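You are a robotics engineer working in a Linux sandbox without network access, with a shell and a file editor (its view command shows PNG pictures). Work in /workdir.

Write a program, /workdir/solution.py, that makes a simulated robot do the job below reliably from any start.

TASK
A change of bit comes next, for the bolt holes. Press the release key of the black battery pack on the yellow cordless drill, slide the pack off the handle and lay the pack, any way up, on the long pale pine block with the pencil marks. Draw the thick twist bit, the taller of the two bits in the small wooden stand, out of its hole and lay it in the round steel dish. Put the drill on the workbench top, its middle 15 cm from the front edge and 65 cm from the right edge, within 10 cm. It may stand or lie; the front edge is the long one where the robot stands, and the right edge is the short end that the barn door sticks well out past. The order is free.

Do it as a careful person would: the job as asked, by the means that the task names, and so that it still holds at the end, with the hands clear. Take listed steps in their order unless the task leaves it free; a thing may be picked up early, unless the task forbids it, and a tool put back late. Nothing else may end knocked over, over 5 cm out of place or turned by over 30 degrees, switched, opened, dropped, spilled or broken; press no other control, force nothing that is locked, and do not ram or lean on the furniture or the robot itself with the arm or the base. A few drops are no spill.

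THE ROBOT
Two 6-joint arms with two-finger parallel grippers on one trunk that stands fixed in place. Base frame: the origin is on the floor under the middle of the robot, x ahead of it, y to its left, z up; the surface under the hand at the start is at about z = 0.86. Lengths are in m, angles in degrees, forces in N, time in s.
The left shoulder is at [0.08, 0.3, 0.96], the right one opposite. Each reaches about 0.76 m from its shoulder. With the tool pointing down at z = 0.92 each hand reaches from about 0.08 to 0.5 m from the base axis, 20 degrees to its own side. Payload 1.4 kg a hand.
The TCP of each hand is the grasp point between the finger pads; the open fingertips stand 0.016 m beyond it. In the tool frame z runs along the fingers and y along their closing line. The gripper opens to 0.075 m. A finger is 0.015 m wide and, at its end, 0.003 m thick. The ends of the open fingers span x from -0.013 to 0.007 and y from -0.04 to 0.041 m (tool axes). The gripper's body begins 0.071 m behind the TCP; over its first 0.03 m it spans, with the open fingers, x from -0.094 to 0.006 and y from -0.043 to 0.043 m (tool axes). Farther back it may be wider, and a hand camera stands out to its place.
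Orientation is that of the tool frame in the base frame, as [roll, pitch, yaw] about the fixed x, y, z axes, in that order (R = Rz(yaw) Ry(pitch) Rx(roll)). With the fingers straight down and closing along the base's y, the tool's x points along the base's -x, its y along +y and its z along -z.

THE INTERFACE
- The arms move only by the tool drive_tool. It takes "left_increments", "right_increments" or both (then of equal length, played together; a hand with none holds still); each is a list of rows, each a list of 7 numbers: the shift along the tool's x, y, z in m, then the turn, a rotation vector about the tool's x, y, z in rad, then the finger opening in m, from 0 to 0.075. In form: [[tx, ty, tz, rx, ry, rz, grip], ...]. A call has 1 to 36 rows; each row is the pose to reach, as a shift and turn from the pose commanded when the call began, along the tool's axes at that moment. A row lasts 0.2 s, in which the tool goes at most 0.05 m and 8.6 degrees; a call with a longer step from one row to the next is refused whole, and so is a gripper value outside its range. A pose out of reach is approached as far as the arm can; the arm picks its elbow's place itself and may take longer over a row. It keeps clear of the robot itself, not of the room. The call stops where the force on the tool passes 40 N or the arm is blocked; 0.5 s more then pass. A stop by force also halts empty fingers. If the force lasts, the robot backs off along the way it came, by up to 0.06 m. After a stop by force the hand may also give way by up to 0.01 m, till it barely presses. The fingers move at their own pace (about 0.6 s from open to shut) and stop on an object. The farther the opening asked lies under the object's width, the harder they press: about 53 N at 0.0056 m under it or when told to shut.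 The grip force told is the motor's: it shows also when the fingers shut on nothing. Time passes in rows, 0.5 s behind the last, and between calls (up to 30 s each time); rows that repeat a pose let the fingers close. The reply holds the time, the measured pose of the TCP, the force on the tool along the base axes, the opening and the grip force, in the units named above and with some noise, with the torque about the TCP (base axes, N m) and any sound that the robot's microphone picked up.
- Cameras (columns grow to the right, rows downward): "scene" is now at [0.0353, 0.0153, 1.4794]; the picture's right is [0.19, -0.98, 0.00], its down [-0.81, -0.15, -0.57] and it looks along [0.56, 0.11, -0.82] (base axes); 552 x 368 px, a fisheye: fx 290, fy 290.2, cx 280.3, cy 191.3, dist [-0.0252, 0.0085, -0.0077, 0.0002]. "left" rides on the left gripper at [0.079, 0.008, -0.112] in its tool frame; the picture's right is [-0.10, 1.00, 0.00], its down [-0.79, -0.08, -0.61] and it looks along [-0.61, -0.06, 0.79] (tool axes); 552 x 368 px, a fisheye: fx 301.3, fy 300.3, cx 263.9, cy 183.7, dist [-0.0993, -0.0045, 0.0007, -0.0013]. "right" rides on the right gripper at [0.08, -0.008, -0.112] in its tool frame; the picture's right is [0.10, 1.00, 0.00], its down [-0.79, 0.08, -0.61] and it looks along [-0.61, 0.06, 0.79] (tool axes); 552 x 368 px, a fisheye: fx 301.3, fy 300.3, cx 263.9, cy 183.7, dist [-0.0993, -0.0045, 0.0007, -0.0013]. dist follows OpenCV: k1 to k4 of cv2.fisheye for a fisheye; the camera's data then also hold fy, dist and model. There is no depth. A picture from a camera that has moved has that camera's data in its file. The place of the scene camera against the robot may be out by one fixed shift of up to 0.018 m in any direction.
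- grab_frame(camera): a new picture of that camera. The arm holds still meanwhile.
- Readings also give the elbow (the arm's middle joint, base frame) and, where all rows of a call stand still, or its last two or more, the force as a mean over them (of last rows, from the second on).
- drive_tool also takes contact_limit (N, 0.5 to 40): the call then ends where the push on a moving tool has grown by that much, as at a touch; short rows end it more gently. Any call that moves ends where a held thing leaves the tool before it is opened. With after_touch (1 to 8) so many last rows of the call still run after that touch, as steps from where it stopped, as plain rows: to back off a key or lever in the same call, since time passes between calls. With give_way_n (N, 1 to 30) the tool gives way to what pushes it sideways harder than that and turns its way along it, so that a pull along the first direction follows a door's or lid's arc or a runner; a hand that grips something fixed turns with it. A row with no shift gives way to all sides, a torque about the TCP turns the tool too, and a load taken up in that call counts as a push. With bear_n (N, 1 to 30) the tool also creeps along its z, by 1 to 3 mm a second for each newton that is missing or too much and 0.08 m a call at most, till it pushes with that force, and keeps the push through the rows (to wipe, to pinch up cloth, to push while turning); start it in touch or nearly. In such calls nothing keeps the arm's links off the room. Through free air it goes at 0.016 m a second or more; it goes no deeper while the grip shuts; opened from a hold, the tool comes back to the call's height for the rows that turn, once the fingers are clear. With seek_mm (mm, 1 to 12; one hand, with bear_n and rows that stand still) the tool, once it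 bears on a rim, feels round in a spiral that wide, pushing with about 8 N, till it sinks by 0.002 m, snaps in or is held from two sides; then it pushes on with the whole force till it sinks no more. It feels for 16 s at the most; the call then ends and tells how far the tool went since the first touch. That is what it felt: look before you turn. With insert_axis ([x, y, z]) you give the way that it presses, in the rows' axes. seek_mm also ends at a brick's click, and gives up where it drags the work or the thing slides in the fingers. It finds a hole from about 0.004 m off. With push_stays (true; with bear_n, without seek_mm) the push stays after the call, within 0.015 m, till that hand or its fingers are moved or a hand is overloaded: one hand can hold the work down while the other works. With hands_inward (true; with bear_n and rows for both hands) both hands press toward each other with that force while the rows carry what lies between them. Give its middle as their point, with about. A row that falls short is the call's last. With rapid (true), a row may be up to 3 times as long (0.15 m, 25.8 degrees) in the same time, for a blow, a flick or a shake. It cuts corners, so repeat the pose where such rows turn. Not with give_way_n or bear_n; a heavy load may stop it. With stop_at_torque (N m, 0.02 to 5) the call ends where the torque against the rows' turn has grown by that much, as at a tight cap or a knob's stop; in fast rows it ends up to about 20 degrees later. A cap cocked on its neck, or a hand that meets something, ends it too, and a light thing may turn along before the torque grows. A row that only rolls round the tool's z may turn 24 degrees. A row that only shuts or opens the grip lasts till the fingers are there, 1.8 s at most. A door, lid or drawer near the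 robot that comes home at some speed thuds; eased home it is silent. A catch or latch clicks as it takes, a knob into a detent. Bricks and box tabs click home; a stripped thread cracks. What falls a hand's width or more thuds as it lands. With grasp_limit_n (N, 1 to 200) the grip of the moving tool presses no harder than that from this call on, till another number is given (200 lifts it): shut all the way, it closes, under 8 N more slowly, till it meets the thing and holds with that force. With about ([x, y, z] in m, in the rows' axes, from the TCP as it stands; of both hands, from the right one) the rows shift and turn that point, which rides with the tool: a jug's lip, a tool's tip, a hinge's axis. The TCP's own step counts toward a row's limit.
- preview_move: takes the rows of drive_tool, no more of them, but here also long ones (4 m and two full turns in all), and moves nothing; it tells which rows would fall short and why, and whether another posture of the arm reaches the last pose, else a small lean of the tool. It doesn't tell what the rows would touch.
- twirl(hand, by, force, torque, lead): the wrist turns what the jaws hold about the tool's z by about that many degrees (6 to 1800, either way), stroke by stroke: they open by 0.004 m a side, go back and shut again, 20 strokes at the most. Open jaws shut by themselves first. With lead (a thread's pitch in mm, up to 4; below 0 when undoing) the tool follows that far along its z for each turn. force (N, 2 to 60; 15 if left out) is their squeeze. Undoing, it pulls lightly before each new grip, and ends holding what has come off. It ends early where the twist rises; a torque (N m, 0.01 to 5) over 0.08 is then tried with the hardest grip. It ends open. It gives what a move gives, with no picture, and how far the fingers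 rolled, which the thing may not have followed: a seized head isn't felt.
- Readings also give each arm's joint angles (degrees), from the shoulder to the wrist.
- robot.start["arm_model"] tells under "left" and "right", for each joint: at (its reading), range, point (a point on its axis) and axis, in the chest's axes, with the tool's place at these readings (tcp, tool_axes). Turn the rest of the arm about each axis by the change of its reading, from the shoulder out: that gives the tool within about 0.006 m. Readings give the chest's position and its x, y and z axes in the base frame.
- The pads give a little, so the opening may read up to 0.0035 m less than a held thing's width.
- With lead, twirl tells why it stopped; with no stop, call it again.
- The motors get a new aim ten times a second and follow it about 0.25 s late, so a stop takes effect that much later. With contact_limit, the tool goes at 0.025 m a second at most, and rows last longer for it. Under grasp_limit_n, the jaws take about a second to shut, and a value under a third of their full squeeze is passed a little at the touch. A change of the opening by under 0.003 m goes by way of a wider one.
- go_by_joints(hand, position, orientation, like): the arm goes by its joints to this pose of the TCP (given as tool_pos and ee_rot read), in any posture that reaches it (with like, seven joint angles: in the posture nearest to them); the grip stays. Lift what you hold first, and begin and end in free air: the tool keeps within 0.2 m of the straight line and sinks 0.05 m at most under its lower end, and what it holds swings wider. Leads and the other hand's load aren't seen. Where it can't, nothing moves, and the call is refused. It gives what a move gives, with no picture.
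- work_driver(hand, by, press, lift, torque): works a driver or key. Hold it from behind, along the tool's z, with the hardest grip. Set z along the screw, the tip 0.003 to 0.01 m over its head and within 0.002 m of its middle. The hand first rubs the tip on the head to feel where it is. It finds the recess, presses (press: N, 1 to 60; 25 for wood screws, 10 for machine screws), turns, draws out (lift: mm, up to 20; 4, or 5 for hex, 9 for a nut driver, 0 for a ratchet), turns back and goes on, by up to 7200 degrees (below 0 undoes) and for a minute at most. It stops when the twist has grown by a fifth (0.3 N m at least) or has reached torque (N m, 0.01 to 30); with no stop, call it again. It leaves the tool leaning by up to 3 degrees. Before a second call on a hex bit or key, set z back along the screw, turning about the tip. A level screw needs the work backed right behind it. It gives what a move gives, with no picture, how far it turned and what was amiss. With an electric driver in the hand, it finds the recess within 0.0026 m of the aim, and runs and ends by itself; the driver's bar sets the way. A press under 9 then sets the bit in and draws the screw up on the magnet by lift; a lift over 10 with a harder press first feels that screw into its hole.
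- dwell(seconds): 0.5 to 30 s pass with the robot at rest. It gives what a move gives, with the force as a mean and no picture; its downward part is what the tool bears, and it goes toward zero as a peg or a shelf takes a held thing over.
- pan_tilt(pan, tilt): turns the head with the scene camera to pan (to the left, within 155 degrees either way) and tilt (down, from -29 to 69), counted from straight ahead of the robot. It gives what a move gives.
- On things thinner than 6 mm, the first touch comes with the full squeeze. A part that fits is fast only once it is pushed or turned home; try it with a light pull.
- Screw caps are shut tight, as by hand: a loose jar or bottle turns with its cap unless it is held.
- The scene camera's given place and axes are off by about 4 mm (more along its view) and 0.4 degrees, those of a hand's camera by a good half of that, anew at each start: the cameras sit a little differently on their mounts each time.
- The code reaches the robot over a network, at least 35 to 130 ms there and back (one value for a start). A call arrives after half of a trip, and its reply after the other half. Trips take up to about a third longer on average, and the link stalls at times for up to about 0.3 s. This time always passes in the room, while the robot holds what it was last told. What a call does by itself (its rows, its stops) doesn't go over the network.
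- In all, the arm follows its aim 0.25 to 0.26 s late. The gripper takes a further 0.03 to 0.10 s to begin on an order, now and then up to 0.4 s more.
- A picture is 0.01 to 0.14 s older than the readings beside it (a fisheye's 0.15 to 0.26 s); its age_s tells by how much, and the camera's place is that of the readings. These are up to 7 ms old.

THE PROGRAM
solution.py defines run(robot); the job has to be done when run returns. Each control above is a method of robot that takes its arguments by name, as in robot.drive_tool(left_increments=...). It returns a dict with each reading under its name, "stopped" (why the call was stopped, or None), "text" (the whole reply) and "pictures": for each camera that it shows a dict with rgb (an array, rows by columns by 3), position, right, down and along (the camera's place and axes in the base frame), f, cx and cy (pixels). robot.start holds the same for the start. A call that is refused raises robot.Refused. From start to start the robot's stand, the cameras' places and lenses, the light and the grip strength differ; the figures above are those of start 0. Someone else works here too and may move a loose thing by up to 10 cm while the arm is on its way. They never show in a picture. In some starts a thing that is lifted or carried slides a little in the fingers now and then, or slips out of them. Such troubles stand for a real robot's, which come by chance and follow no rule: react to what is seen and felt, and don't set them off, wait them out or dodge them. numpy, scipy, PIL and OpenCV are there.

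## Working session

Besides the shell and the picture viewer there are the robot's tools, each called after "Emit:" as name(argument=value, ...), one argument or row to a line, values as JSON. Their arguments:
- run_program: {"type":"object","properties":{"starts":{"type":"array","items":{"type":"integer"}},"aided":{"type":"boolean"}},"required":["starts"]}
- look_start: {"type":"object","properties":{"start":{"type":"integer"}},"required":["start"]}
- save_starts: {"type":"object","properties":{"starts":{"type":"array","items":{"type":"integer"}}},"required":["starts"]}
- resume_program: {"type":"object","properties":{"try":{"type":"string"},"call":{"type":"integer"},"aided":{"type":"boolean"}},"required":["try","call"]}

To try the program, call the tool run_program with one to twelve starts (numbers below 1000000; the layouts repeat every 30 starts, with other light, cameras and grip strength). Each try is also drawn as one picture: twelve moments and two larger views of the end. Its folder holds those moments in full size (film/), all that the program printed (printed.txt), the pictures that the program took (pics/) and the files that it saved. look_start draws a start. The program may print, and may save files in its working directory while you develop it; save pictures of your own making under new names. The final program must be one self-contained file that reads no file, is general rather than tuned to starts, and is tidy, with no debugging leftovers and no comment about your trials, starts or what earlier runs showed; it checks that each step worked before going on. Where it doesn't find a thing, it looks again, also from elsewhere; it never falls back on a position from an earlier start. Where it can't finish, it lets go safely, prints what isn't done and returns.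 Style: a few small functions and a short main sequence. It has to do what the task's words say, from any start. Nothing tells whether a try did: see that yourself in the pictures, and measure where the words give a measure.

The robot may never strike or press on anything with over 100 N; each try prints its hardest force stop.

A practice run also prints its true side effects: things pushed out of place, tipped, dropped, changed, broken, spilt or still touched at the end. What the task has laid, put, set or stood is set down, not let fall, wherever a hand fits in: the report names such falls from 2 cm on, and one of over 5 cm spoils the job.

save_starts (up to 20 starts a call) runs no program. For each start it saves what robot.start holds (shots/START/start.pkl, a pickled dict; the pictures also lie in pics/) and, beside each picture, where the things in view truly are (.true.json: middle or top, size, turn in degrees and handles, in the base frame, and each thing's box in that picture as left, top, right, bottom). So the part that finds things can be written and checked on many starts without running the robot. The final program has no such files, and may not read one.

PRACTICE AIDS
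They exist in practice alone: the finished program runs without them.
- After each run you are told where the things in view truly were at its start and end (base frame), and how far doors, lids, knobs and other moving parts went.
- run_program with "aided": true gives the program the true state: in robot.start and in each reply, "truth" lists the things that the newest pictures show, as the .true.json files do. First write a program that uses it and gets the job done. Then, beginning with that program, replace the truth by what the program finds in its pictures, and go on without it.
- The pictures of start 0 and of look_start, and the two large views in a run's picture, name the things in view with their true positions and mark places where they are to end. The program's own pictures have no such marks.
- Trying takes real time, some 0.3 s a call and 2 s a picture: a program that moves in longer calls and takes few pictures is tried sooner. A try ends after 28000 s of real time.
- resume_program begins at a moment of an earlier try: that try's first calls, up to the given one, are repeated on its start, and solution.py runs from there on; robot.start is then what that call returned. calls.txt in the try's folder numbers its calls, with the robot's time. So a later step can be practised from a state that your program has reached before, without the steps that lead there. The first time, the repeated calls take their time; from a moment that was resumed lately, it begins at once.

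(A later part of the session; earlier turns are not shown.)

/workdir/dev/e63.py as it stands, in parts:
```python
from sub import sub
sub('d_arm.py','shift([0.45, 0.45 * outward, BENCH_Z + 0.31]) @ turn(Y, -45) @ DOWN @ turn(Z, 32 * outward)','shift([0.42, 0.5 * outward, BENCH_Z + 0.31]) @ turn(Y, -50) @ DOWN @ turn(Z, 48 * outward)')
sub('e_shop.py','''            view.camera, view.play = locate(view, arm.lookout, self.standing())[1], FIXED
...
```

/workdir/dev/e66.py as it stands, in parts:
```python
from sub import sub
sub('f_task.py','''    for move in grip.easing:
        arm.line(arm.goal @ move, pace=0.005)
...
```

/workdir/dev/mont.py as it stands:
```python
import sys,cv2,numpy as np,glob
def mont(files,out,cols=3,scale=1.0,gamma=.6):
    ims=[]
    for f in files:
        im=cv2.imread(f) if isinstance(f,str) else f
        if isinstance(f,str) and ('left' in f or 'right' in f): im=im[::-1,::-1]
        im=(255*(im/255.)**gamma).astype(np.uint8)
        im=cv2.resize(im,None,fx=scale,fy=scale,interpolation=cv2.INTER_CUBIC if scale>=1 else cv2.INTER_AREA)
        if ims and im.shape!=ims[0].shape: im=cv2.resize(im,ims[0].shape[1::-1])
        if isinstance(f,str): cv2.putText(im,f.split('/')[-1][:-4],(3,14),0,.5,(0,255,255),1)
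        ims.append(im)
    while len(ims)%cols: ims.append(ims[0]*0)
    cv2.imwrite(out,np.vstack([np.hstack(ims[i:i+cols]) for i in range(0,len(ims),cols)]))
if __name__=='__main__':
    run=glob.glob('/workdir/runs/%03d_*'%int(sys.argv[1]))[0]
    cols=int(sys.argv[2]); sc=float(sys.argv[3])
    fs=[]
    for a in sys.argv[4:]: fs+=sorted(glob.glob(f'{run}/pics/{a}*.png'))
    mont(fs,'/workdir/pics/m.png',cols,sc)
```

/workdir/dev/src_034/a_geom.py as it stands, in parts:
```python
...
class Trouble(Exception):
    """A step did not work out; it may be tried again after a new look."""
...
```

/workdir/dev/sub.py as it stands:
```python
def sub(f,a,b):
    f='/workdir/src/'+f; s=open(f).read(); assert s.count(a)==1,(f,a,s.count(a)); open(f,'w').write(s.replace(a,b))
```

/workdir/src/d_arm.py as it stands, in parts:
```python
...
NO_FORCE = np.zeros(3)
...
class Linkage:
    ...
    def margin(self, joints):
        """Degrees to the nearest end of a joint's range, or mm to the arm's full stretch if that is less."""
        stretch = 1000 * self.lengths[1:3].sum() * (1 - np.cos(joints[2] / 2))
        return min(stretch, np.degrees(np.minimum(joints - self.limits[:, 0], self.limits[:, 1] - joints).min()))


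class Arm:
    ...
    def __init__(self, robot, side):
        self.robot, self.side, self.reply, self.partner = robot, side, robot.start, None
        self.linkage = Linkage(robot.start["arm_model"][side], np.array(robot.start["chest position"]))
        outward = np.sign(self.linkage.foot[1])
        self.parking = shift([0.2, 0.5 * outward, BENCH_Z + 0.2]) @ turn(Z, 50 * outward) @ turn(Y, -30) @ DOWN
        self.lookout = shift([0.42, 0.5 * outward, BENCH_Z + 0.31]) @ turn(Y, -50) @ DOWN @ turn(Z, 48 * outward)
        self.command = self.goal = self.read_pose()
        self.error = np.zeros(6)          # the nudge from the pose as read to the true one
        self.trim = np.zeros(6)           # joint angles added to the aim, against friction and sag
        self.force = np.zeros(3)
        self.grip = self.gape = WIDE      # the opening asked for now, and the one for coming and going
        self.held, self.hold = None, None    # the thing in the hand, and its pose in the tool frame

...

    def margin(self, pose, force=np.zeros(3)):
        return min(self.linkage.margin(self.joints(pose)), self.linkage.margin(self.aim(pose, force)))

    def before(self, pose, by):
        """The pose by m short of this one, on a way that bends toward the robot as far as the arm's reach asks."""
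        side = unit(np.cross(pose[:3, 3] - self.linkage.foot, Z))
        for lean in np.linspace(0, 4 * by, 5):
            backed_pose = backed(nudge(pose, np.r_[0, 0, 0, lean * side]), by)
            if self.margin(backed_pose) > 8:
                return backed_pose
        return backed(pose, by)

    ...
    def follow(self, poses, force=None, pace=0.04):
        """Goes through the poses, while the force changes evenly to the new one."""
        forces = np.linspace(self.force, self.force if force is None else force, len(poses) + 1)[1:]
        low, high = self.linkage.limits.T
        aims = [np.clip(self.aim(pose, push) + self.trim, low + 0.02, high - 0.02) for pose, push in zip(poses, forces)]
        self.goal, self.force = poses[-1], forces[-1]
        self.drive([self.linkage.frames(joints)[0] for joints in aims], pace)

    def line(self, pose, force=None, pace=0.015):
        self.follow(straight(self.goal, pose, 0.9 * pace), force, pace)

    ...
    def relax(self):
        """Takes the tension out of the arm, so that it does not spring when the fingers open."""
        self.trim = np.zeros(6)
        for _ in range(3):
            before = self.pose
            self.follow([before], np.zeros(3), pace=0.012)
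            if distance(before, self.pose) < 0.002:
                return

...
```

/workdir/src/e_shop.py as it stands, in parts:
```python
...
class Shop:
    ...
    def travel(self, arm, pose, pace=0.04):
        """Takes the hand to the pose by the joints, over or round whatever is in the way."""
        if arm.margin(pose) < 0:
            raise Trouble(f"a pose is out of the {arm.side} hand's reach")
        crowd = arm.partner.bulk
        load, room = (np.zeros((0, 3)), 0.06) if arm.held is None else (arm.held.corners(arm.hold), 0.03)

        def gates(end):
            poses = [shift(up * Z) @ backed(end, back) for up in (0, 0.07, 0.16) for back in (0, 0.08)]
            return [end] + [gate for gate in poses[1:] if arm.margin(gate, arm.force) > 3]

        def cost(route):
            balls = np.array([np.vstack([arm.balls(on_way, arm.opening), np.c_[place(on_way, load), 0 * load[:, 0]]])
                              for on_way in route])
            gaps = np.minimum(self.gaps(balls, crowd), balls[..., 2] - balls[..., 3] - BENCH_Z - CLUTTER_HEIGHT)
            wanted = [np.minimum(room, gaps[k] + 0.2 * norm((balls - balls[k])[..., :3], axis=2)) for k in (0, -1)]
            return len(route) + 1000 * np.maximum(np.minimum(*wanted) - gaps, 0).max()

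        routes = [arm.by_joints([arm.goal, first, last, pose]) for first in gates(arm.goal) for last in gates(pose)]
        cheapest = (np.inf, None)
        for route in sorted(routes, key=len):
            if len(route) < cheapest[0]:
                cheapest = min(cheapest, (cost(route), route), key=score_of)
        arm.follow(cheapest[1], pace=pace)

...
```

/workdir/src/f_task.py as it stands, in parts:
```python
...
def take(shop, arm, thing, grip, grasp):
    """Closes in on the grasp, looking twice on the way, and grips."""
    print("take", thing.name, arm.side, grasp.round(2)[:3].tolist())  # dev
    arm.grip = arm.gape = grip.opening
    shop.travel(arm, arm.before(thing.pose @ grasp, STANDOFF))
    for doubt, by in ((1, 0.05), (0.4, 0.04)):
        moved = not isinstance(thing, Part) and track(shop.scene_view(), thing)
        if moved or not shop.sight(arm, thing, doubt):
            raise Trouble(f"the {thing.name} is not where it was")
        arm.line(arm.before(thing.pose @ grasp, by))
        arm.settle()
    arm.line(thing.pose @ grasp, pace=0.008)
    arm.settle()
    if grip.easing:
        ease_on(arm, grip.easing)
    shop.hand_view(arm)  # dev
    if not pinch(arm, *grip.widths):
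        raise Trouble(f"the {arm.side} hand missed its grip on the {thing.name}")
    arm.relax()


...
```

Emit:
run_program(
  starts=[15,16,28,17,18,19],
  aided=true,
)

```text
start 15: the program ran to its end; ended at 96 s after 52 calls; force stops 0; side effects: none; picture: runs/039_start15/film.png
truly, at the start (base frame, m): cordless drill middle [0.72, 0.125, 0.918], turned -180.0 degrees; black battery pack middle [0.72, 0.249, 0.924], turned -180.0 degrees; pine test block middle [0.51, 0.39, 0.879], turned -90.0 degrees; 3/8 inch twist bit middle [0.58, -0.062, 0.933], turned 180.0 degrees; steel parts dish middle [0.535, -0.259, 0.88], turned 180.0 degrees; workbench top top [0.695, 0.39, 0.86], turned -180.0 degrees; bit stand middle [0.58, -0.11, 0.877], turned -90.0 degrees; 1/8 inch pilot bit middle [0.58, -0.11, 0.915], turned 180.0 degrees; hex bolt middle [0.682, -0.288, 0.888], turned -163.0 degrees; hex bolt middle [0.702, -0.223, 0.866], turned -109.0 degrees; hex bolt middle [0.703, -0.171, 0.866], turned 83.0 degrees; hex bolt middle [0.702, -0.104, 0.866], turned -143.0 degrees; flat washer middle [0.778, -0.161, 0.861], turned -125.0 degrees; hex nut middle [0.774, -0.122, 0.864], turned -111.0 degrees; flat washer middle [0.804, -0.189, 0.861], turned -136.0 degrees; black battery pack release key middle [0.72, 0.227, 0.97], turned to -0.0 degrees (shut 0.0, open 9.0)
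truly, at the end (base frame, m): cordless drill middle [0.72, 0.125, 0.918], turned -180.0 degrees; black battery pack middle [0.72, 0.249, 0.924], turned -180.0 degrees; pine test block middle [0.51, 0.39, 0.879], turned -90.0 degrees; 3/8 inch twist bit middle [0.532, -0.217, 0.892], turned -157.0 degrees; steel parts dish middle [0.535, -0.258, 0.88], turned -179.0 degrees; workbench top top [0.695, 0.39, 0.86], turned -180.0 degrees
truly, parts that move: black battery pack release key turns from 0 (shut) to 9 (open) degrees: -0 at the start, -0 to -0 on the way, -0 at the end; drill gear slider slides from 0 (shut) to 12 (open) mm: -0 at the start, -0 to -0 on the way, -0 at the end; drill clutch collar turns from 0 (shut) to 240 (open) degrees: 0 at the start, 0 to 0 on the way, 0 at the end; drill chuck turns from 0 (shut) to 360 (open) degrees: 0 at the start, 0 to 0 on the way, 0 at the end; chuck sleeve turns from 0 (shut) to 180 (open) degrees: 0 at the start, 0 to 0 on the way, 0 at the end; drill direction switch slides from -5 (shut) to 5 (open) mm: 5 at the start, 5 to 5 on the way, 5 at the end; drill trigger slides from 0 (shut) to 9 (open) mm: -0 at the start, -0 to -0 on the way, -0 at the end
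Drop planned bit 0.069
Slid only
All done.

start 16: the program ran to its end; ended at 281 s after 113 calls; force stops 0; side effects: 3/8 inch twist bit was let fall 2 cm into its place; picture: runs/039_start16/film.png
truly, at the start (base frame, m): cordless drill middle [0.67, 0.075, 0.918], turned -180.0 degrees; black battery pack middle [0.67, 0.199, 0.924], turned -180.0 degrees; pine test block middle [0.46, 0.34, 0.879], turned -90.0 degrees; 3/8 inch twist bit middle [0.53, -0.112, 0.933], turned 180.0 degrees; steel parts dish middle [0.485, -0.309, 0.88], turned 180.0 degrees; workbench top top [0.645, 0.34, 0.86], turned -180.0 degrees; bit stand middle [0.53, -0.16, 0.877], turned -90.0 degrees; 1/8 inch pilot bit middle [0.53, -0.16, 0.915], turned 180.0 degrees; black battery pack release key middle [0.67, 0.177, 0.97], turned to -0.0 degrees (shut 0.0, open 9.0); hex bolt middle [0.632, -0.338, 0.888], turned -163.0 degrees; drill trigger middle [0.67, 0.062, 0.935], slid to -0.0 (shut 0.0, open 0.009); drill direction switch middle [0.665, 0.039, 0.923], slid to 0.005 (shut -0.005, open 0.005); hex bolt middle [0.652, -0.273, 0.866], turned -109.0 degrees; hex bolt middle [0.653, -0.221, 0.866], turned 83.0 degrees; drill clutch collar middle [0.67, 0.003, 0.992], turned to 0.0 degrees (shut 0.0, open 240.0); hex bolt middle [0.652, -0.154, 0.866], turned -143.0 degrees
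truly, at the end (base frame, m): cordless drill middle [0.67, 0.075, 0.918], turned -180.0 degrees; black battery pack middle [0.67, 0.199, 0.924], turned -180.0 degrees; pine test block middle [0.46, 0.34, 0.879], turned -90.0 degrees; 3/8 inch twist bit middle [0.53, -0.107, 0.933], turned -180.0 degrees; steel parts dish middle [0.485, -0.309, 0.88], turned 180.0 degrees; workbench top top [0.645, 0.34, 0.86], turned -180.0 degrees
truly, parts that move: black battery pack release key turns from 0 (shut) to 9 (open) degrees: -0 at the start, -0 to -0 on the way, -0 at the end; drill trigger slides from 0 (shut) to 9 (open) mm: -0 at the start, -0 to -0 on the way, -0 at the end; drill direction switch slides from -5 (shut) to 5 (open) mm: 5 at the start, 5 to 5 on the way, 5 at the end; drill clutch collar turns from 0 (shut) to 240 (open) degrees: 0 at the start, 0 to 0 on the way, 0 at the end; drill gear slider slides from 0 (shut) to 12 (open) mm: -0 at the start, -0 to -0 on the way, -0 at the end; drill chuck turns from 0 (shut) to 360 (open) degrees: 0 at the start, 0 to 0 on the way, 0 at the end; chuck sleeve turns from 0 (shut) to 180 (open) degrees: 0 at the start, 0 to 0 on the way, 0 at the end
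Drop planned bit 0.062
Slid only
Setback: stopped in row 9 (right hand): the held thing left the tool; the commanded pose is now the measured one
Setback: the thick bit is not where it was
Setback: the thick bit was not found
Setback: the thick bit was not found
Setback: the thick bit was not found
Not done: the thick bit is not in the dish

start 28: the program ran to its end; ended at 92 s after 50 calls; force stops 0; side effects: none; picture: runs/039_start28/film.png
truly, at the start (base frame, m): cordless drill middle [0.62, -0.025, 0.918], turned -180.0 degrees; black battery pack middle [0.62, 0.099, 0.924], turned -180.0 degrees; pine test block middle [0.41, 0.24, 0.879], turned -90.0 degrees; 3/8 inch twist bit middle [0.48, -0.212, 0.933], turned 180.0 degrees; steel parts dish middle [0.435, -0.409, 0.88], turned 180.0 degrees; workbench top top [0.595, 0.24, 0.86], turned -180.0 degrees; bit stand middle [0.48, -0.26, 0.877], turned -90.0 degrees; 9/16 inch spanner middle [0.665, 0.395, 0.864], turned -172.0 degrees; hex bolt middle [0.603, -0.321, 0.866], turned 83.0 degrees; hex bolt middle [0.602, -0.254, 0.866], turned -143.0 degrees; hex bolt middle [0.582, -0.438, 0.888], turned -163.0 degrees; hex nut middle [0.651, -0.344, 0.864], turned -134.0 degrees; lag screw middle [0.718, 0.327, 0.866], turned -93.0 degrees; drill gear slider middle [0.62, -0.133, 0.916], slid to -0.0 (shut 0.0, open 0.012); lag screw middle [0.718, 0.297, 0.866], turned -91.0 degrees; hex nut middle [0.668, -0.369, 0.864], turned -157.0 degrees
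truly, at the end (base frame, m): cordless drill middle [0.62, -0.025, 0.918], turned -180.0 degrees; black battery pack middle [0.62, 0.099, 0.924], turned -180.0 degrees; pine test block middle [0.41, 0.24, 0.879], turned -90.0 degrees; 3/8 inch twist bit middle [0.438, -0.388, 0.888], turned -173.0 degrees; steel parts dish middle [0.436, -0.41, 0.88], turned 178.0 degrees; workbench top top [0.595, 0.24, 0.86], turned -180.0 degrees; 1/8 inch pilot bit middle [0.478, -0.26, 0.915], turned -179.0 degrees; safety goggles middle [0.42, 0.84, 0.897], turned -80.0 degrees; bit stand middle [0.478, -0.26, 0.877], turned -89.0 degrees; hex bolt middle [0.582, -0.438, 0.888], turned -163.0 degrees
truly, parts that move: drill gear slider slides from 0 (shut) to 12 (open) mm: -0 at the start, -0 to -0 on the way, -0 at the end; drill clutch collar turns from 0 (shut) to 240 (open) degrees: 0 at the start, 0 to 0 on the way, 0 at the end; black battery pack release key turns from 0 (shut) to 9 (open) degrees: -0 at the start, -0 to -0 on the way, -0 at the end; drill chuck turns from 0 (shut) to 360 (open) degrees: 0 at the start, 0 to 0 on the way, 0 at the end; chuck sleeve turns from 0 (shut) to 180 (open) degrees: 0 at the start, 0 to 0 on the way, 0 at the end; drill direction switch slides from -5 (shut) to 5 (open) mm: 5 at the start, 5 to 5 on the way, 5 at the end; drill trigger slides from 0 (shut) to 9 (open) mm: -0 at the start, -0 to -0 on the way, -0 at the end
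Drop planned bit 0.071
Slid only
All done.

start 17: the program ran to its end; ended at 301 s after 114 calls; force stops 0; side effects: twist bit was dropped, not set down; 3/8 inch twist bit was let fall 7 cm into its place; picture: runs/039_start17/film.png
truly, at the start (base frame, m): cordless drill middle [0.72, 0.075, 0.918], turned -180.0 degrees; black battery pack middle [0.72, 0.199, 0.924], turned -180.0 degrees; pine test block middle [0.51, 0.34, 0.879], turned -90.0 degrees; 3/8 inch twist bit middle [0.58, -0.112, 0.933], turned 180.0 degrees; steel parts dish middle [0.535, -0.309, 0.88], turned 180.0 degrees; workbench top top [0.695, 0.34, 0.86], turned -180.0 degrees; bit stand middle [0.58, -0.16, 0.877], turned -90.0 degrees; 1/8 inch pilot bit middle [0.58, -0.16, 0.915], turned 180.0 degrees; hex bolt middle [0.682, -0.338, 0.888], turned -163.0 degrees; hex bolt middle [0.702, -0.273, 0.866], turned -109.0 degrees; hex bolt middle [0.703, -0.221, 0.866], turned 83.0 degrees; hex bolt middle [0.702, -0.154, 0.866], turned -143.0 degrees; hex nut middle [0.738, -0.332, 0.864], turned 180.0 degrees; hex nut middle [0.751, -0.244, 0.864], turned -134.0 degrees; hex nut middle [0.768, -0.269, 0.864], turned -157.0 degrees; flat washer middle [0.786, -0.322, 0.861], turned -169.0 degrees
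truly, at the end (base frame, m): cordless drill middle [0.72, 0.075, 0.918], turned -180.0 degrees; black battery pack middle [0.72, 0.199, 0.924], turned -180.0 degrees; pine test block middle [0.51, 0.34, 0.879], turned -90.0 degrees; 3/8 inch twist bit middle [0.629, -0.113, 0.889], turned -29.0 degrees; steel parts dish middle [0.535, -0.309, 0.88], turned 180.0 degrees; workbench top top [0.695, 0.34, 0.86], turned -180.0 degrees
truly, parts that move: black battery pack release key turns from 0 (shut) to 9 (open) degrees: -0 at the start, -0 to -0 on the way, -0 at the end; drill gear slider slides from 0 (shut) to 12 (open) mm: -0 at the start, -0 to -0 on the way, -0 at the end; drill clutch collar turns from 0 (shut) to 240 (open) degrees: 0 at the start, 0 to 0 on the way, 0 at the end; drill chuck turns from 0 (shut) to 360 (open) degrees: 0 at the start, 0 to 0 on the way, 0 at the end; chuck sleeve turns from 0 (shut) to 180 (open) degrees: 0 at the start, 0 to 0 on the way, 0 at the end; drill direction switch slides from -5 (shut) to 5 (open) mm: 5 at the start, 5 to 5 on the way, 5 at the end
Drop planned bit 0.06
Setback: dev drop
Setback: the thick bit was not found
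Setback: the thick bit was not found
Setback: the thick bit was not found
Setback: the thick bit was not found
Not done: the thick bit is not in the dish

start 18: the program ran to its end; ended at 94 s after 50 calls; force stops 0; side effects: none; picture: runs/039_start18/film.png
truly, at the start (base frame, m): cordless drill middle [0.72, 0.125, 0.918], turned -180.0 degrees; black battery pack middle [0.72, 0.249, 0.924], turned -180.0 degrees; pine test block middle [0.51, 0.39, 0.879], turned -90.0 degrees; 3/8 inch twist bit middle [0.58, -0.062, 0.933], turned 180.0 degrees; steel parts dish middle [0.535, -0.259, 0.88], turned 180.0 degrees; workbench top top [0.695, 0.39, 0.86], turned -180.0 degrees; 1/8 inch pilot bit middle [0.58, -0.11, 0.915], turned 180.0 degrees; bit stand middle [0.58, -0.11, 0.877], turned -90.0 degrees; hex bolt middle [0.682, -0.288, 0.888], turned -163.0 degrees; hex bolt middle [0.702, -0.223, 0.866], turned -109.0 degrees; hex bolt middle [0.703, -0.171, 0.866], turned 83.0 degrees; hex nut middle [0.738, -0.282, 0.864], turned 180.0 degrees; hex bolt middle [0.702, -0.104, 0.866], turned -143.0 degrees; hex nut middle [0.751, -0.194, 0.864], turned -134.0 degrees; hex nut middle [0.768, -0.219, 0.864], turned -157.0 degrees; flat washer middle [0.778, -0.161, 0.861], turned -125.0 degrees
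truly, at the end (base frame, m): cordless drill middle [0.72, 0.125, 0.918], turned -180.0 degrees; black battery pack middle [0.72, 0.249, 0.924], turned -180.0 degrees; pine test block middle [0.51, 0.39, 0.879], turned -90.0 degrees; 3/8 inch twist bit middle [0.527, -0.229, 0.89], turned -175.0 degrees; steel parts dish middle [0.535, -0.259, 0.88], turned -180.0 degrees; workbench top top [0.695, 0.39, 0.86], turned -180.0 degrees
truly, parts that move: black battery pack release key turns from 0 (shut) to 9 (open) degrees: -0 at the start, -0 to -0 on the way, -0 at the end; drill gear slider slides from 0 (shut) to 12 (open) mm: -0 at the start, -0 to -0 on the way, -0 at the end; drill clutch collar turns from 0 (shut) to 240 (open) degrees: 0 at the start, 0 to 0 on the way, 0 at the end; drill chuck turns from 0 (shut) to 360 (open) degrees: 0 at the start, 0 to 0 on the way, 0 at the end; chuck sleeve turns from 0 (shut) to 180 (open) degrees: 0 at the start, 0 to 0 on the way, 0 at the end; drill direction switch slides from -5 (shut) to 5 (open) mm: 5 at the start, 5 to 5 on the way, 5 at the end; drill trigger slides from 0 (shut) to 9 (open) mm: -0 at the start, -0 to -0 on the way, -0 at the end
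Drop planned bit 0.059
Slid only
All done.

start 19: the program ran to its end; ended at 97 s after 49 calls; force stops 0; side effects: none; picture: runs/039_start19/film.png
truly, at the start (base frame, m): cordless drill middle [0.67, 0.075, 0.918], turned -180.0 degrees; black battery pack middle [0.67, 0.199, 0.924], turned -180.0 degrees; pine test block middle [0.46, 0.34, 0.879], turned -90.0 degrees; 3/8 inch twist bit middle [0.53, -0.112, 0.933], turned 180.0 degrees; steel parts dish middle [0.485, -0.309, 0.88], turned 180.0 degrees; workbench top top [0.645, 0.34, 0.86], turned -180.0 degrees; bit stand middle [0.53, -0.16, 0.877], turned -90.0 degrees; 1/8 inch pilot bit middle [0.53, -0.16, 0.915], turned 180.0 degrees; black battery pack release key middle [0.67, 0.177, 0.97], turned to -0.0 degrees (shut 0.0, open 9.0); drill trigger middle [0.67, 0.062, 0.935], slid to -0.0 (shut 0.0, open 0.009); hex bolt middle [0.632, -0.338, 0.888], turned -163.0 degrees; drill direction switch middle [0.665, 0.039, 0.923], slid to 0.005 (shut -0.005, open 0.005); hex bolt middle [0.652, -0.273, 0.866], turned -109.0 degrees; hex bolt middle [0.653, -0.221, 0.866], turned 83.0 degrees; drill clutch collar middle [0.67, 0.003, 0.992], turned to 0.0 degrees (shut 0.0, open 240.0); hex bolt middle [0.652, -0.154, 0.866], turned -143.0 degrees
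truly, at the end (base frame, m): cordless drill middle [0.67, 0.075, 0.918], turned -180.0 degrees; black battery pack middle [0.67, 0.199, 0.924], turned -180.0 degrees; pine test block middle [0.46, 0.34, 0.879], turned -90.0 degrees; 3/8 inch twist bit middle [0.494, -0.346, 0.891], turned -178.0 degrees; steel parts dish middle [0.485, -0.309, 0.88], turned 180.0 degrees; workbench top top [0.645, 0.34, 0.86], turned -180.0 degrees
truly, parts that move: black battery pack release key turns from 0 (shut) to 9 (open) degrees: -0 at the start, -0 to -0 on the way, -0 at the end; drill trigger slides from 0 (shut) to 9 (open) mm: -0 at the start, -0 to -0 on the way, -0 at the end; drill direction switch slides from -5 (shut) to 5 (open) mm: 5 at the start, 5 to 5 on the way, 5 at the end; drill clutch collar turns from 0 (shut) to 240 (open) degrees: 0 at the start, 0 to 0 on the way, 0 at the end; drill gear slider slides from 0 (shut) to 12 (open) mm: -0 at the start, -0 to -0 on the way, -0 at the end; drill chuck turns from 0 (shut) to 360 (open) degrees: 0 at the start, 0 to 0 on the way, 0 at the end; chuck sleeve turns from 0 (shut) to 180 (open) degrees: 0 at the start, 0 to 0 on the way, 0 at the end
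Drop planned bit 0.069
Slid only
All done.
```

```bash
cd /workdir; f(){ grep -v "find \(pine\|bench\|dish\|drill\)\|filled" | sed 's/ f\[0 0 0\]//; s/  */ /g; s/\b0\.\([0-9]\)/.\1/g' | cut -c1-150; }; grep -B5 -m1 "left the tool" runs/039_start16/trace.txt | f; grep "seat\|find bit stand" runs/039_start16/trace.txt | f | head -9; grep seat runs/039_start1[67]/trace.txt | awk '{printf "%s ", $NF}'; cat dev/nm.py | head -20
```

```text
#24 t52 r [.531 -.122 .993] e[-2 -1 -12][-1 1 0] F[0 0 -2] o19.6 B[527 -113 933 -177 0]
#25 t53 r [.531 -.122 .993] e[-2 0 -12][-1 1 0] F[1 0 0] o7.2
Slid only
#26 t55 r [.531 -.122 .994] e[-3 -1 -16][-1 1 0] F[0 1 -2] o7.2
best lay the thick bit down -14.0
#27 t58 r [.462 -.128 1.033] e[4 149 46][70 -51 -52] F[-2 -1 0] o0.0 B[530 -107 933 -180 9] st[526 -161 877 -88 0] !stopped in row 9 (right hand): the
[5] find bit stand [ .531 -.166 .86 ] [ 0. 0. -0.] .82
[13] find bit stand [ .527 -.167 .86 ] [0. 0. 3.] .85
[14] seat bit stand [ .527 -.167 .86 ] [0. 0. 3.] .60
[18] seat bit stand [ .527 -.167 .86 ] [0. 0. 3.] .59
[25] find bit stand [ .527 -.167 .86 ] [0. 0. 2.] .85
[26] seat bit stand [ .527 -.167 .86 ] [0. 0. 2.] .62
[30] seat bit stand [ .527 -.167 .86 ] [0. 0. 2.] .54
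[34] seat bit stand [ .527 -.167 .86 ] [0. 0. 2.] .60
[41] find bit stand [ .528 -.167 .86 ] [0. 0. 2.] .83
0.60 0.59 0.62 0.54 0.60 0.57 0.62 0.59 0.53 0.58 0.54 0.59 0.60 0.53 0.47 0.39 0.44 0.45 0.39 0.40 0.47 0.35 0.41 0.41 0.32 0.43 0.44 0.35 0.47 import sys,glob,cv2
from mont import mont
run=glob.glob('/workdir/runs/%03d_start%s'%(int(sys.argv[1]),sys.argv[2]))[0]
fs=[]
for a in sys.argv[5:]:
    if a[0]=='p': fs+=sorted(glob.glob(f'{run}/pics/{int(a[1:]):03d}*.png'))
    elif a[0]=='f': fs+=sorted(glob.glob(f'{run}/film/{int(a[1:]):02d}*.png'))
    elif a[0]=='l': fs+=sorted(glob.glob(f'{run}/pics/*.png'))[-int(a[1:]):]
    else: fs.append(cv2.imread(f'{run}/n{int(a):03d}.png'))
import numpy as np
fs=[f if isinstance(f,str) else (255*(f/255.)**(1/.6)).astype(np.uint8) for f in fs]
mont(fs,'/workdir/pics/m.png',int(sys.argv[3]),float(sys.argv[4]))
```

```bash
cd /workdir && for d in runs/03[2-8]_*; do v=$(grep "seat bit" $d/trace.txt | awk '{print $NF}' | sort | tail -1); [ -n "$v" ] && echo -n "${d#runs/}:$v "; done; cd dev; python3 -c "
from sub import sub
sub('e_shop.py','view.camera) > 0.62','view.camera) > 0.57')"; cd ..; dev/mk.sh "dict(bit=[(.19,.25)],skip=['move_drill','move_pack'])"
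```

```text
032_start8:0.36 033_start12:0.42 033_start13:0.34 033_start24:0.37 036_start15:0.56 036_start16:0.46 036_start28:0.66 037_start18:0.43 037_start19:0.46 037_start29:0.44 038_start15:0.33 038_start16:0.39 038_start17:0.30 038_start28:0.35 
```

Emit:
run_program(
  starts=[45,46,58,47],
  aided=true,
)

```text
start 45: the program ran to its end; ended at 130 s after 77 calls; force stops 0; side effects: none; picture: runs/040_start45/film.png
truly, at the start (base frame, m): cordless drill middle [0.72, 0.125, 0.918], turned -180.0 degrees; black battery pack middle [0.72, 0.249, 0.924], turned -180.0 degrees; pine test block middle [0.51, 0.39, 0.879], turned -90.0 degrees; 3/8 inch twist bit middle [0.58, -0.062, 0.933], turned 180.0 degrees; steel parts dish middle [0.535, -0.259, 0.88], turned 180.0 degrees; workbench top top [0.695, 0.39, 0.86], turned -180.0 degrees; 1/8 inch pilot bit middle [0.58, -0.11, 0.915], turned 180.0 degrees; bit stand middle [0.58, -0.11, 0.877], turned -90.0 degrees; hex bolt middle [0.682, -0.288, 0.888], turned -163.0 degrees; hex bolt middle [0.702, -0.223, 0.866], turned -109.0 degrees; hex bolt middle [0.703, -0.171, 0.866], turned 83.0 degrees; hex bolt middle [0.702, -0.104, 0.866], turned -143.0 degrees; flat washer middle [0.786, -0.272, 0.861], turned -169.0 degrees; flat washer middle [0.778, -0.161, 0.861], turned -125.0 degrees; hex nut middle [0.774, -0.122, 0.864], turned -111.0 degrees; flat washer middle [0.804, -0.189, 0.861], turned -136.0 degrees
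truly, at the end (base frame, m): cordless drill middle [0.72, 0.125, 0.918], turned -180.0 degrees; black battery pack middle [0.72, 0.249, 0.924], turned -180.0 degrees; pine test block middle [0.51, 0.39, 0.879], turned -90.0 degrees; 3/8 inch twist bit middle [0.537, -0.266, 0.886], turned -104.0 degrees; steel parts dish middle [0.528, -0.266, 0.88], turned -180.0 degrees; workbench top top [0.695, 0.39, 0.86], turned -180.0 degrees
truly, parts that move: black battery pack release key turns from 0 (shut) to 9 (open) degrees: -0 at the start, -0 to -0 on the way, -0 at the end; drill gear slider slides from 0 (shut) to 12 (open) mm: -0 at the start, -0 to -0 on the way, -0 at the end; drill clutch collar turns from 0 (shut) to 240 (open) degrees: 0 at the start, 0 to 0 on the way, 0 at the end; drill chuck turns from 0 (shut) to 360 (open) degrees: 0 at the start, 0 to 0 on the way, 0 at the end; chuck sleeve turns from 0 (shut) to 180 (open) degrees: 0 at the start, 0 to 0 on the way, 0 at the end; drill direction switch slides from -5 (shut) to 5 (open) mm: 5 at the start, 5 to 5 on the way, 5 at the end; drill trigger slides from 0 (shut) to 9 (open) mm: -0 at the start, -0 to -0 on the way, -0 at the end
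Drop planned bit 0.199
Setback: dev drop
All done.

start 46: the program ran to its end; ended at 123 s after 72 calls; force stops 0; side effects: none; picture: runs/040_start46/film.png
truly, at the start (base frame, m): cordless drill middle [0.67, 0.075, 0.918], turned -180.0 degrees; black battery pack middle [0.67, 0.199, 0.924], turned -180.0 degrees; pine test block middle [0.46, 0.34, 0.879], turned -90.0 degrees; 3/8 inch twist bit middle [0.53, -0.112, 0.933], turned 180.0 degrees; steel parts dish middle [0.485, -0.309, 0.88], turned 180.0 degrees; workbench top top [0.645, 0.34, 0.86], turned -180.0 degrees; bit stand middle [0.53, -0.16, 0.877], turned -90.0 degrees; 1/8 inch pilot bit middle [0.53, -0.16, 0.915], turned 180.0 degrees; black battery pack release key middle [0.67, 0.177, 0.97], turned to -0.0 degrees (shut 0.0, open 9.0); hex bolt middle [0.632, -0.338, 0.888], turned -163.0 degrees; drill trigger middle [0.67, 0.062, 0.935], slid to -0.0 (shut 0.0, open 0.009); drill direction switch middle [0.665, 0.039, 0.923], slid to 0.005 (shut -0.005, open 0.005); hex bolt middle [0.652, -0.273, 0.866], turned -109.0 degrees; hex bolt middle [0.653, -0.221, 0.866], turned 83.0 degrees; drill clutch collar middle [0.67, 0.003, 0.992], turned to 0.0 degrees (shut 0.0, open 240.0); hex bolt middle [0.652, -0.154, 0.866], turned -143.0 degrees
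truly, at the end (base frame, m): cordless drill middle [0.67, 0.075, 0.918], turned -180.0 degrees; black battery pack middle [0.67, 0.199, 0.924], turned -180.0 degrees; pine test block middle [0.46, 0.34, 0.879], turned -90.0 degrees; 3/8 inch twist bit middle [0.493, -0.313, 0.886], turned -111.0 degrees; steel parts dish middle [0.483, -0.316, 0.88], turned 178.0 degrees; workbench top top [0.645, 0.34, 0.86], turned -180.0 degrees
truly, parts that move: black battery pack release key turns from 0 (shut) to 9 (open) degrees: -0 at the start, -0 to -0 on the way, -0 at the end; drill trigger slides from 0 (shut) to 9 (open) mm: -0 at the start, -0 to -0 on the way, -0 at the end; drill direction switch slides from -5 (shut) to 5 (open) mm: 5 at the start, 5 to 5 on the way, 5 at the end; drill clutch collar turns from 0 (shut) to 240 (open) degrees: 0 at the start, 0 to 0 on the way, 0 at the end; drill gear slider slides from 0 (shut) to 12 (open) mm: -0 at the start, -0 to -0 on the way, -0 at the end; drill chuck turns from 0 (shut) to 360 (open) degrees: 0 at the start, 0 to 0 on the way, 0 at the end; chuck sleeve turns from 0 (shut) to 180 (open) degrees: 0 at the start, 0 to 0 on the way, 0 at the end
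Drop planned bit 0.191
Setback: dev drop
All done.

start 58: the program ran to its end; ended at 263 s after 126 calls; force stops 0; side effects: none; picture: runs/040_start58/film.png
truly, at the start (base frame, m): cordless drill middle [0.62, -0.025, 0.918], turned -180.0 degrees; black battery pack middle [0.62, 0.099, 0.924], turned -180.0 degrees; pine test block middle [0.41, 0.24, 0.879], turned -90.0 degrees; 3/8 inch twist bit middle [0.48, -0.212, 0.933], turned 180.0 degrees; steel parts dish middle [0.435, -0.409, 0.88], turned 180.0 degrees; workbench top top [0.595, 0.24, 0.86], turned -180.0 degrees; bit stand middle [0.48, -0.26, 0.877], turned -90.0 degrees; 9/16 inch spanner middle [0.665, 0.395, 0.864], turned -172.0 degrees; hex bolt middle [0.603, -0.321, 0.866], turned 83.0 degrees; hex bolt middle [0.602, -0.254, 0.866], turned -143.0 degrees; hex bolt middle [0.582, -0.438, 0.888], turned -163.0 degrees; hex bolt middle [0.602, -0.373, 0.866], turned -109.0 degrees; hex nut middle [0.651, -0.344, 0.864], turned -134.0 degrees; lag screw middle [0.718, 0.327, 0.866], turned -93.0 degrees; lag screw middle [0.718, 0.297, 0.866], turned -91.0 degrees; hex nut middle [0.668, -0.369, 0.864], turned -157.0 degrees
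truly, at the end (base frame, m): cordless drill middle [0.62, -0.025, 0.918], turned -180.0 degrees; black battery pack middle [0.62, 0.099, 0.924], turned -180.0 degrees; pine test block middle [0.41, 0.24, 0.879], turned -90.0 degrees; 3/8 inch twist bit middle [0.591, -0.193, 0.865], turned -145.0 degrees; steel parts dish middle [0.435, -0.409, 0.88], turned 180.0 degrees; workbench top top [0.595, 0.24, 0.86], turned -180.0 degrees; 1/8 inch pilot bit middle [0.479, -0.26, 0.915], turned -179.0 degrees; safety goggles middle [0.42, 0.84, 0.897], turned -80.0 degrees; bit stand middle [0.479, -0.26, 0.877], turned -89.0 degrees; hex bolt middle [0.582, -0.438, 0.888], turned -163.0 degrees
truly, parts that move: drill clutch collar turns from 0 (shut) to 240 (open) degrees: 0 at the start, 0 to 0 on the way, 0 at the end; black battery pack release key turns from 0 (shut) to 9 (open) degrees: -0 at the start, -0 to -0 on the way, -0 at the end; drill chuck turns from 0 (shut) to 360 (open) degrees: 0 at the start, 0 to 0 on the way, 0 at the end; chuck sleeve turns from 0 (shut) to 180 (open) degrees: 0 at the start, 0 to 0 on the way, 0 at the end; drill direction switch slides from -5 (shut) to 5 (open) mm: 5 at the start, 5 to 5 on the way, 5 at the end; drill trigger slides from 0 (shut) to 9 (open) mm: -0 at the start, -0 to -0 on the way, -0 at the end; drill gear slider slides from 0 (shut) to 12 (open) mm: -0 at the start, -0 to -0 on the way, -0 at the end
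Drop planned bit 0.223
Setback: dev drop
Setback: the right hand missed its grip on the thick bit
Setback: the right hand did not get to its goal
Setback: the right hand did not get to its goal
Setback: the right hand did not get to its goal
Not done: the thick bit is not in the dish

start 47: the program ran to its end; ended at 131 s after 74 calls; force stops 0; side effects: none; picture: runs/040_start47/film.png
truly, at the start (base frame, m): cordless drill middle [0.72, 0.075, 0.918], turned -180.0 degrees; black battery pack middle [0.72, 0.199, 0.924], turned -180.0 degrees; pine test block middle [0.51, 0.34, 0.879], turned -90.0 degrees; 3/8 inch twist bit middle [0.58, -0.112, 0.933], turned 180.0 degrees; steel parts dish middle [0.535, -0.309, 0.88], turned 180.0 degrees; workbench top top [0.695, 0.34, 0.86], turned -180.0 degrees; bit stand middle [0.58, -0.16, 0.877], turned -90.0 degrees; 1/8 inch pilot bit middle [0.58, -0.16, 0.915], turned 180.0 degrees; hex bolt middle [0.682, -0.338, 0.888], turned -163.0 degrees; hex bolt middle [0.702, -0.273, 0.866], turned -109.0 degrees; hex bolt middle [0.703, -0.221, 0.866], turned 83.0 degrees; hex bolt middle [0.702, -0.154, 0.866], turned -143.0 degrees; hex nut middle [0.738, -0.332, 0.864], turned 180.0 degrees; hex nut middle [0.751, -0.244, 0.864], turned -134.0 degrees; hex nut middle [0.768, -0.269, 0.864], turned -157.0 degrees; flat washer middle [0.786, -0.322, 0.861], turned -169.0 degrees
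truly, at the end (base frame, m): cordless drill middle [0.72, 0.075, 0.918], turned -180.0 degrees; black battery pack middle [0.72, 0.199, 0.924], turned -180.0 degrees; pine test block middle [0.51, 0.34, 0.879], turned -90.0 degrees; 3/8 inch twist bit middle [0.521, -0.292, 0.888], turned 139.0 degrees; steel parts dish middle [0.535, -0.311, 0.88], turned 179.0 degrees; workbench top top [0.695, 0.34, 0.86], turned -180.0 degrees
truly, parts that move: black battery pack release key turns from 0 (shut) to 9 (open) degrees: -0 at the start, -0 to -0 on the way, -0 at the end; drill gear slider slides from 0 (shut) to 12 (open) mm: -0 at the start, -0 to -0 on the way, -0 at the end; drill clutch collar turns from 0 (shut) to 240 (open) degrees: 0 at the start, 0 to 0 on the way, 0 at the end; drill chuck turns from 0 (shut) to 360 (open) degrees: 0 at the start, 0 to 0 on the way, 0 at the end; chuck sleeve turns from 0 (shut) to 180 (open) degrees: 0 at the start, 0 to 0 on the way, 0 at the end; drill direction switch slides from -5 (shut) to 5 (open) mm: 5 at the start, 5 to 5 on the way, 5 at the end
Drop planned bit 0.193
Setback: dev drop
All done.
```

```bash
cd /workdir; f(){ grep -v "find \(pine\|bit stand\|bench\|dish\|drill\)\|filled\|seat " | sed 's/ f\[0 0 0\]//; s/  */ /g; s/\b0\.\([0-9]\)/.\1/g' | cut -c1-130; }; grep -B15 -m1 "missed its" runs/040_start58/trace.txt | f;  grep -B11 -m1 "did not get" runs/040_start58/trace.txt | f
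```

```text
#45 t90 r [.552 -.217 .911] e[-1 -1 -4][0 1 0] F[2 0 1] o34.0
#46 t91 r [.553 -.217 .914] e[0 -1 -1][0 0 0] F[-2 1 -2] o34.0
#47 t93 r [.566 -.224 .886] e[0 0 8][0 0 0] F[-5 -1 0] o34.0
#48 t94 r [.57 -.223 .882] e[5 0 5][0 -1 0] F[-1 0 -1] o34.0
#49 t95 r [.573 -.223 .883] e[8 1 6][0 -2 0] F[-1 0 -1] o34.0
#50 t96 r [.572 -.223 .88 ] e[7 1 2][0 -2 0] F[1 0 -1] o34.0
#51 t98 r [.572 -.223 .878] e[4 3 12][1 -2 0] F[4 2 4] o34.0
#52 t99 r [.572 -.222 .878] e[0 1 0][0 0 0] F[0 1 1] o34.0
#55 t106 r [.572 -.223 .878] e[0 1 0][0 0 0] F[0 0 0] o16.9 B[559 -218 865 46 90]
#56 t107 r [.574 -.222 .878] e[2 2 0][0 -1 0] F[5 0 0] o33.8
#57 t108 r [.57 -.221 .879] e[0 2 -3][0 0 0] F[5 1 -1] o33.8
#58 t109 r [.571 -.223 .886] e[0 0 4][0 0 0] F[-2 0 0] o33.8
#59 t110 r [.569 -.223 .879] e[-1 0 -3][0 0 0] F[0 0 1] o33.8
#60 t111 r [.572 -.222 .886] e[1 0 4][0 0 0] F[2 0 1] o33.8
#61 t112 r [.575 -.221 .889] e[4 1 7][0 -1 0] F[0 2 1] o0.0 B[591 -193 865 -145 90]
Setback: the right hand missed its grip on the thick bit
take thick bit right [[.13, .97, .22, -.0], [-.48, .26, -.84, .01], [-.87, -.0, .5, -.01]]
#69 t138 r [.551 -.191 .961] e[1 0 -6][0 1 0] F[7 2 2] o34.0
[26] sight thick bit [ .595 -.211 .887] [101. 50. 37.] .37 [-6 7 0][-1.3 .1 2.1]
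#72 t143 r [.574 -.216 .95 ] e[0 1 4][0 0 0] F[-8 0 -2] o34.0
#73 t144 r [.575 -.216 .949] e[0 1 3][0 0 0] F[-5 2 0] o34.0
#74 t146 r [.575 -.217 .944] e[0 0 -2][0 0 0] F[-6 0 -1] o34.0
[27] sight thick bit [ .593 -.218 .899] [111. 56. 34.] .47 [ 0 -1 0][ .5 -1.1 -.5]
#77 t152 r [.537 -.225 .879] e[-49 4 -71][4 7 -2] F[-1 -2 19] o33.6
#78 t153 r [.537 -.224 .878] e[-49 5 -71][4 7 -1] F[-3 -3 21] o33.6
#79 t154 r [.537 -.224 .878] e[-49 5 -71][4 7 0] F[-2 -4 21] o33.6
#80 t155 r [.537 -.224 .878] e[-49 5 -71][4 7 0] F[-2 -5 21] o33.6
Setback: the right hand did not get to its goal
```

```bash
cd /workdir/dev && cat > e67.py <<'EOF'
from sub import sub
sub('d_arm.py','''    def before(self, pose, by):
''','''    def check_reach(self, *poses):
        print("reach", round(min(map(self.margin, poses))))  # dev
        if min(map(self.margin, poses)) < -3:
            raise Trouble(f"a pose is out of the {self.side} hand's reach")

    def before(self, pose, by):
''')
sub('e_shop.py','''        if arm.margin(pose) < 0:
            raise Trouble(f"a pose is out of the {arm.side} hand's reach")
''','''        arm.check_reach(pose)
''')
sub('f_task.py','''        arm.line(arm.before(thing.pose @ grasp, by))
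''','''        nearer = arm.before(thing.pose @ grasp, by)
        arm.check_reach(nearer, thing.pose @ grasp)
        arm.line(nearer)
''')
sub('d_arm.py','def margin(self, pose, force=np.zeros(3)):','def margin(self, pose, force=NO_FORCE):')
sub('d_arm.py','self.follow([before], np.zeros(3), pace=0.012)','self.follow([before], NO_FORCE, pace=0.012)')
sub('d_arm.py','        self.force = np.zeros(3)\n','        self.force = NO_FORCE\n')
EOF
python3 e67.py; cd ..; dev/mk.sh
```

```text
(no output)
```

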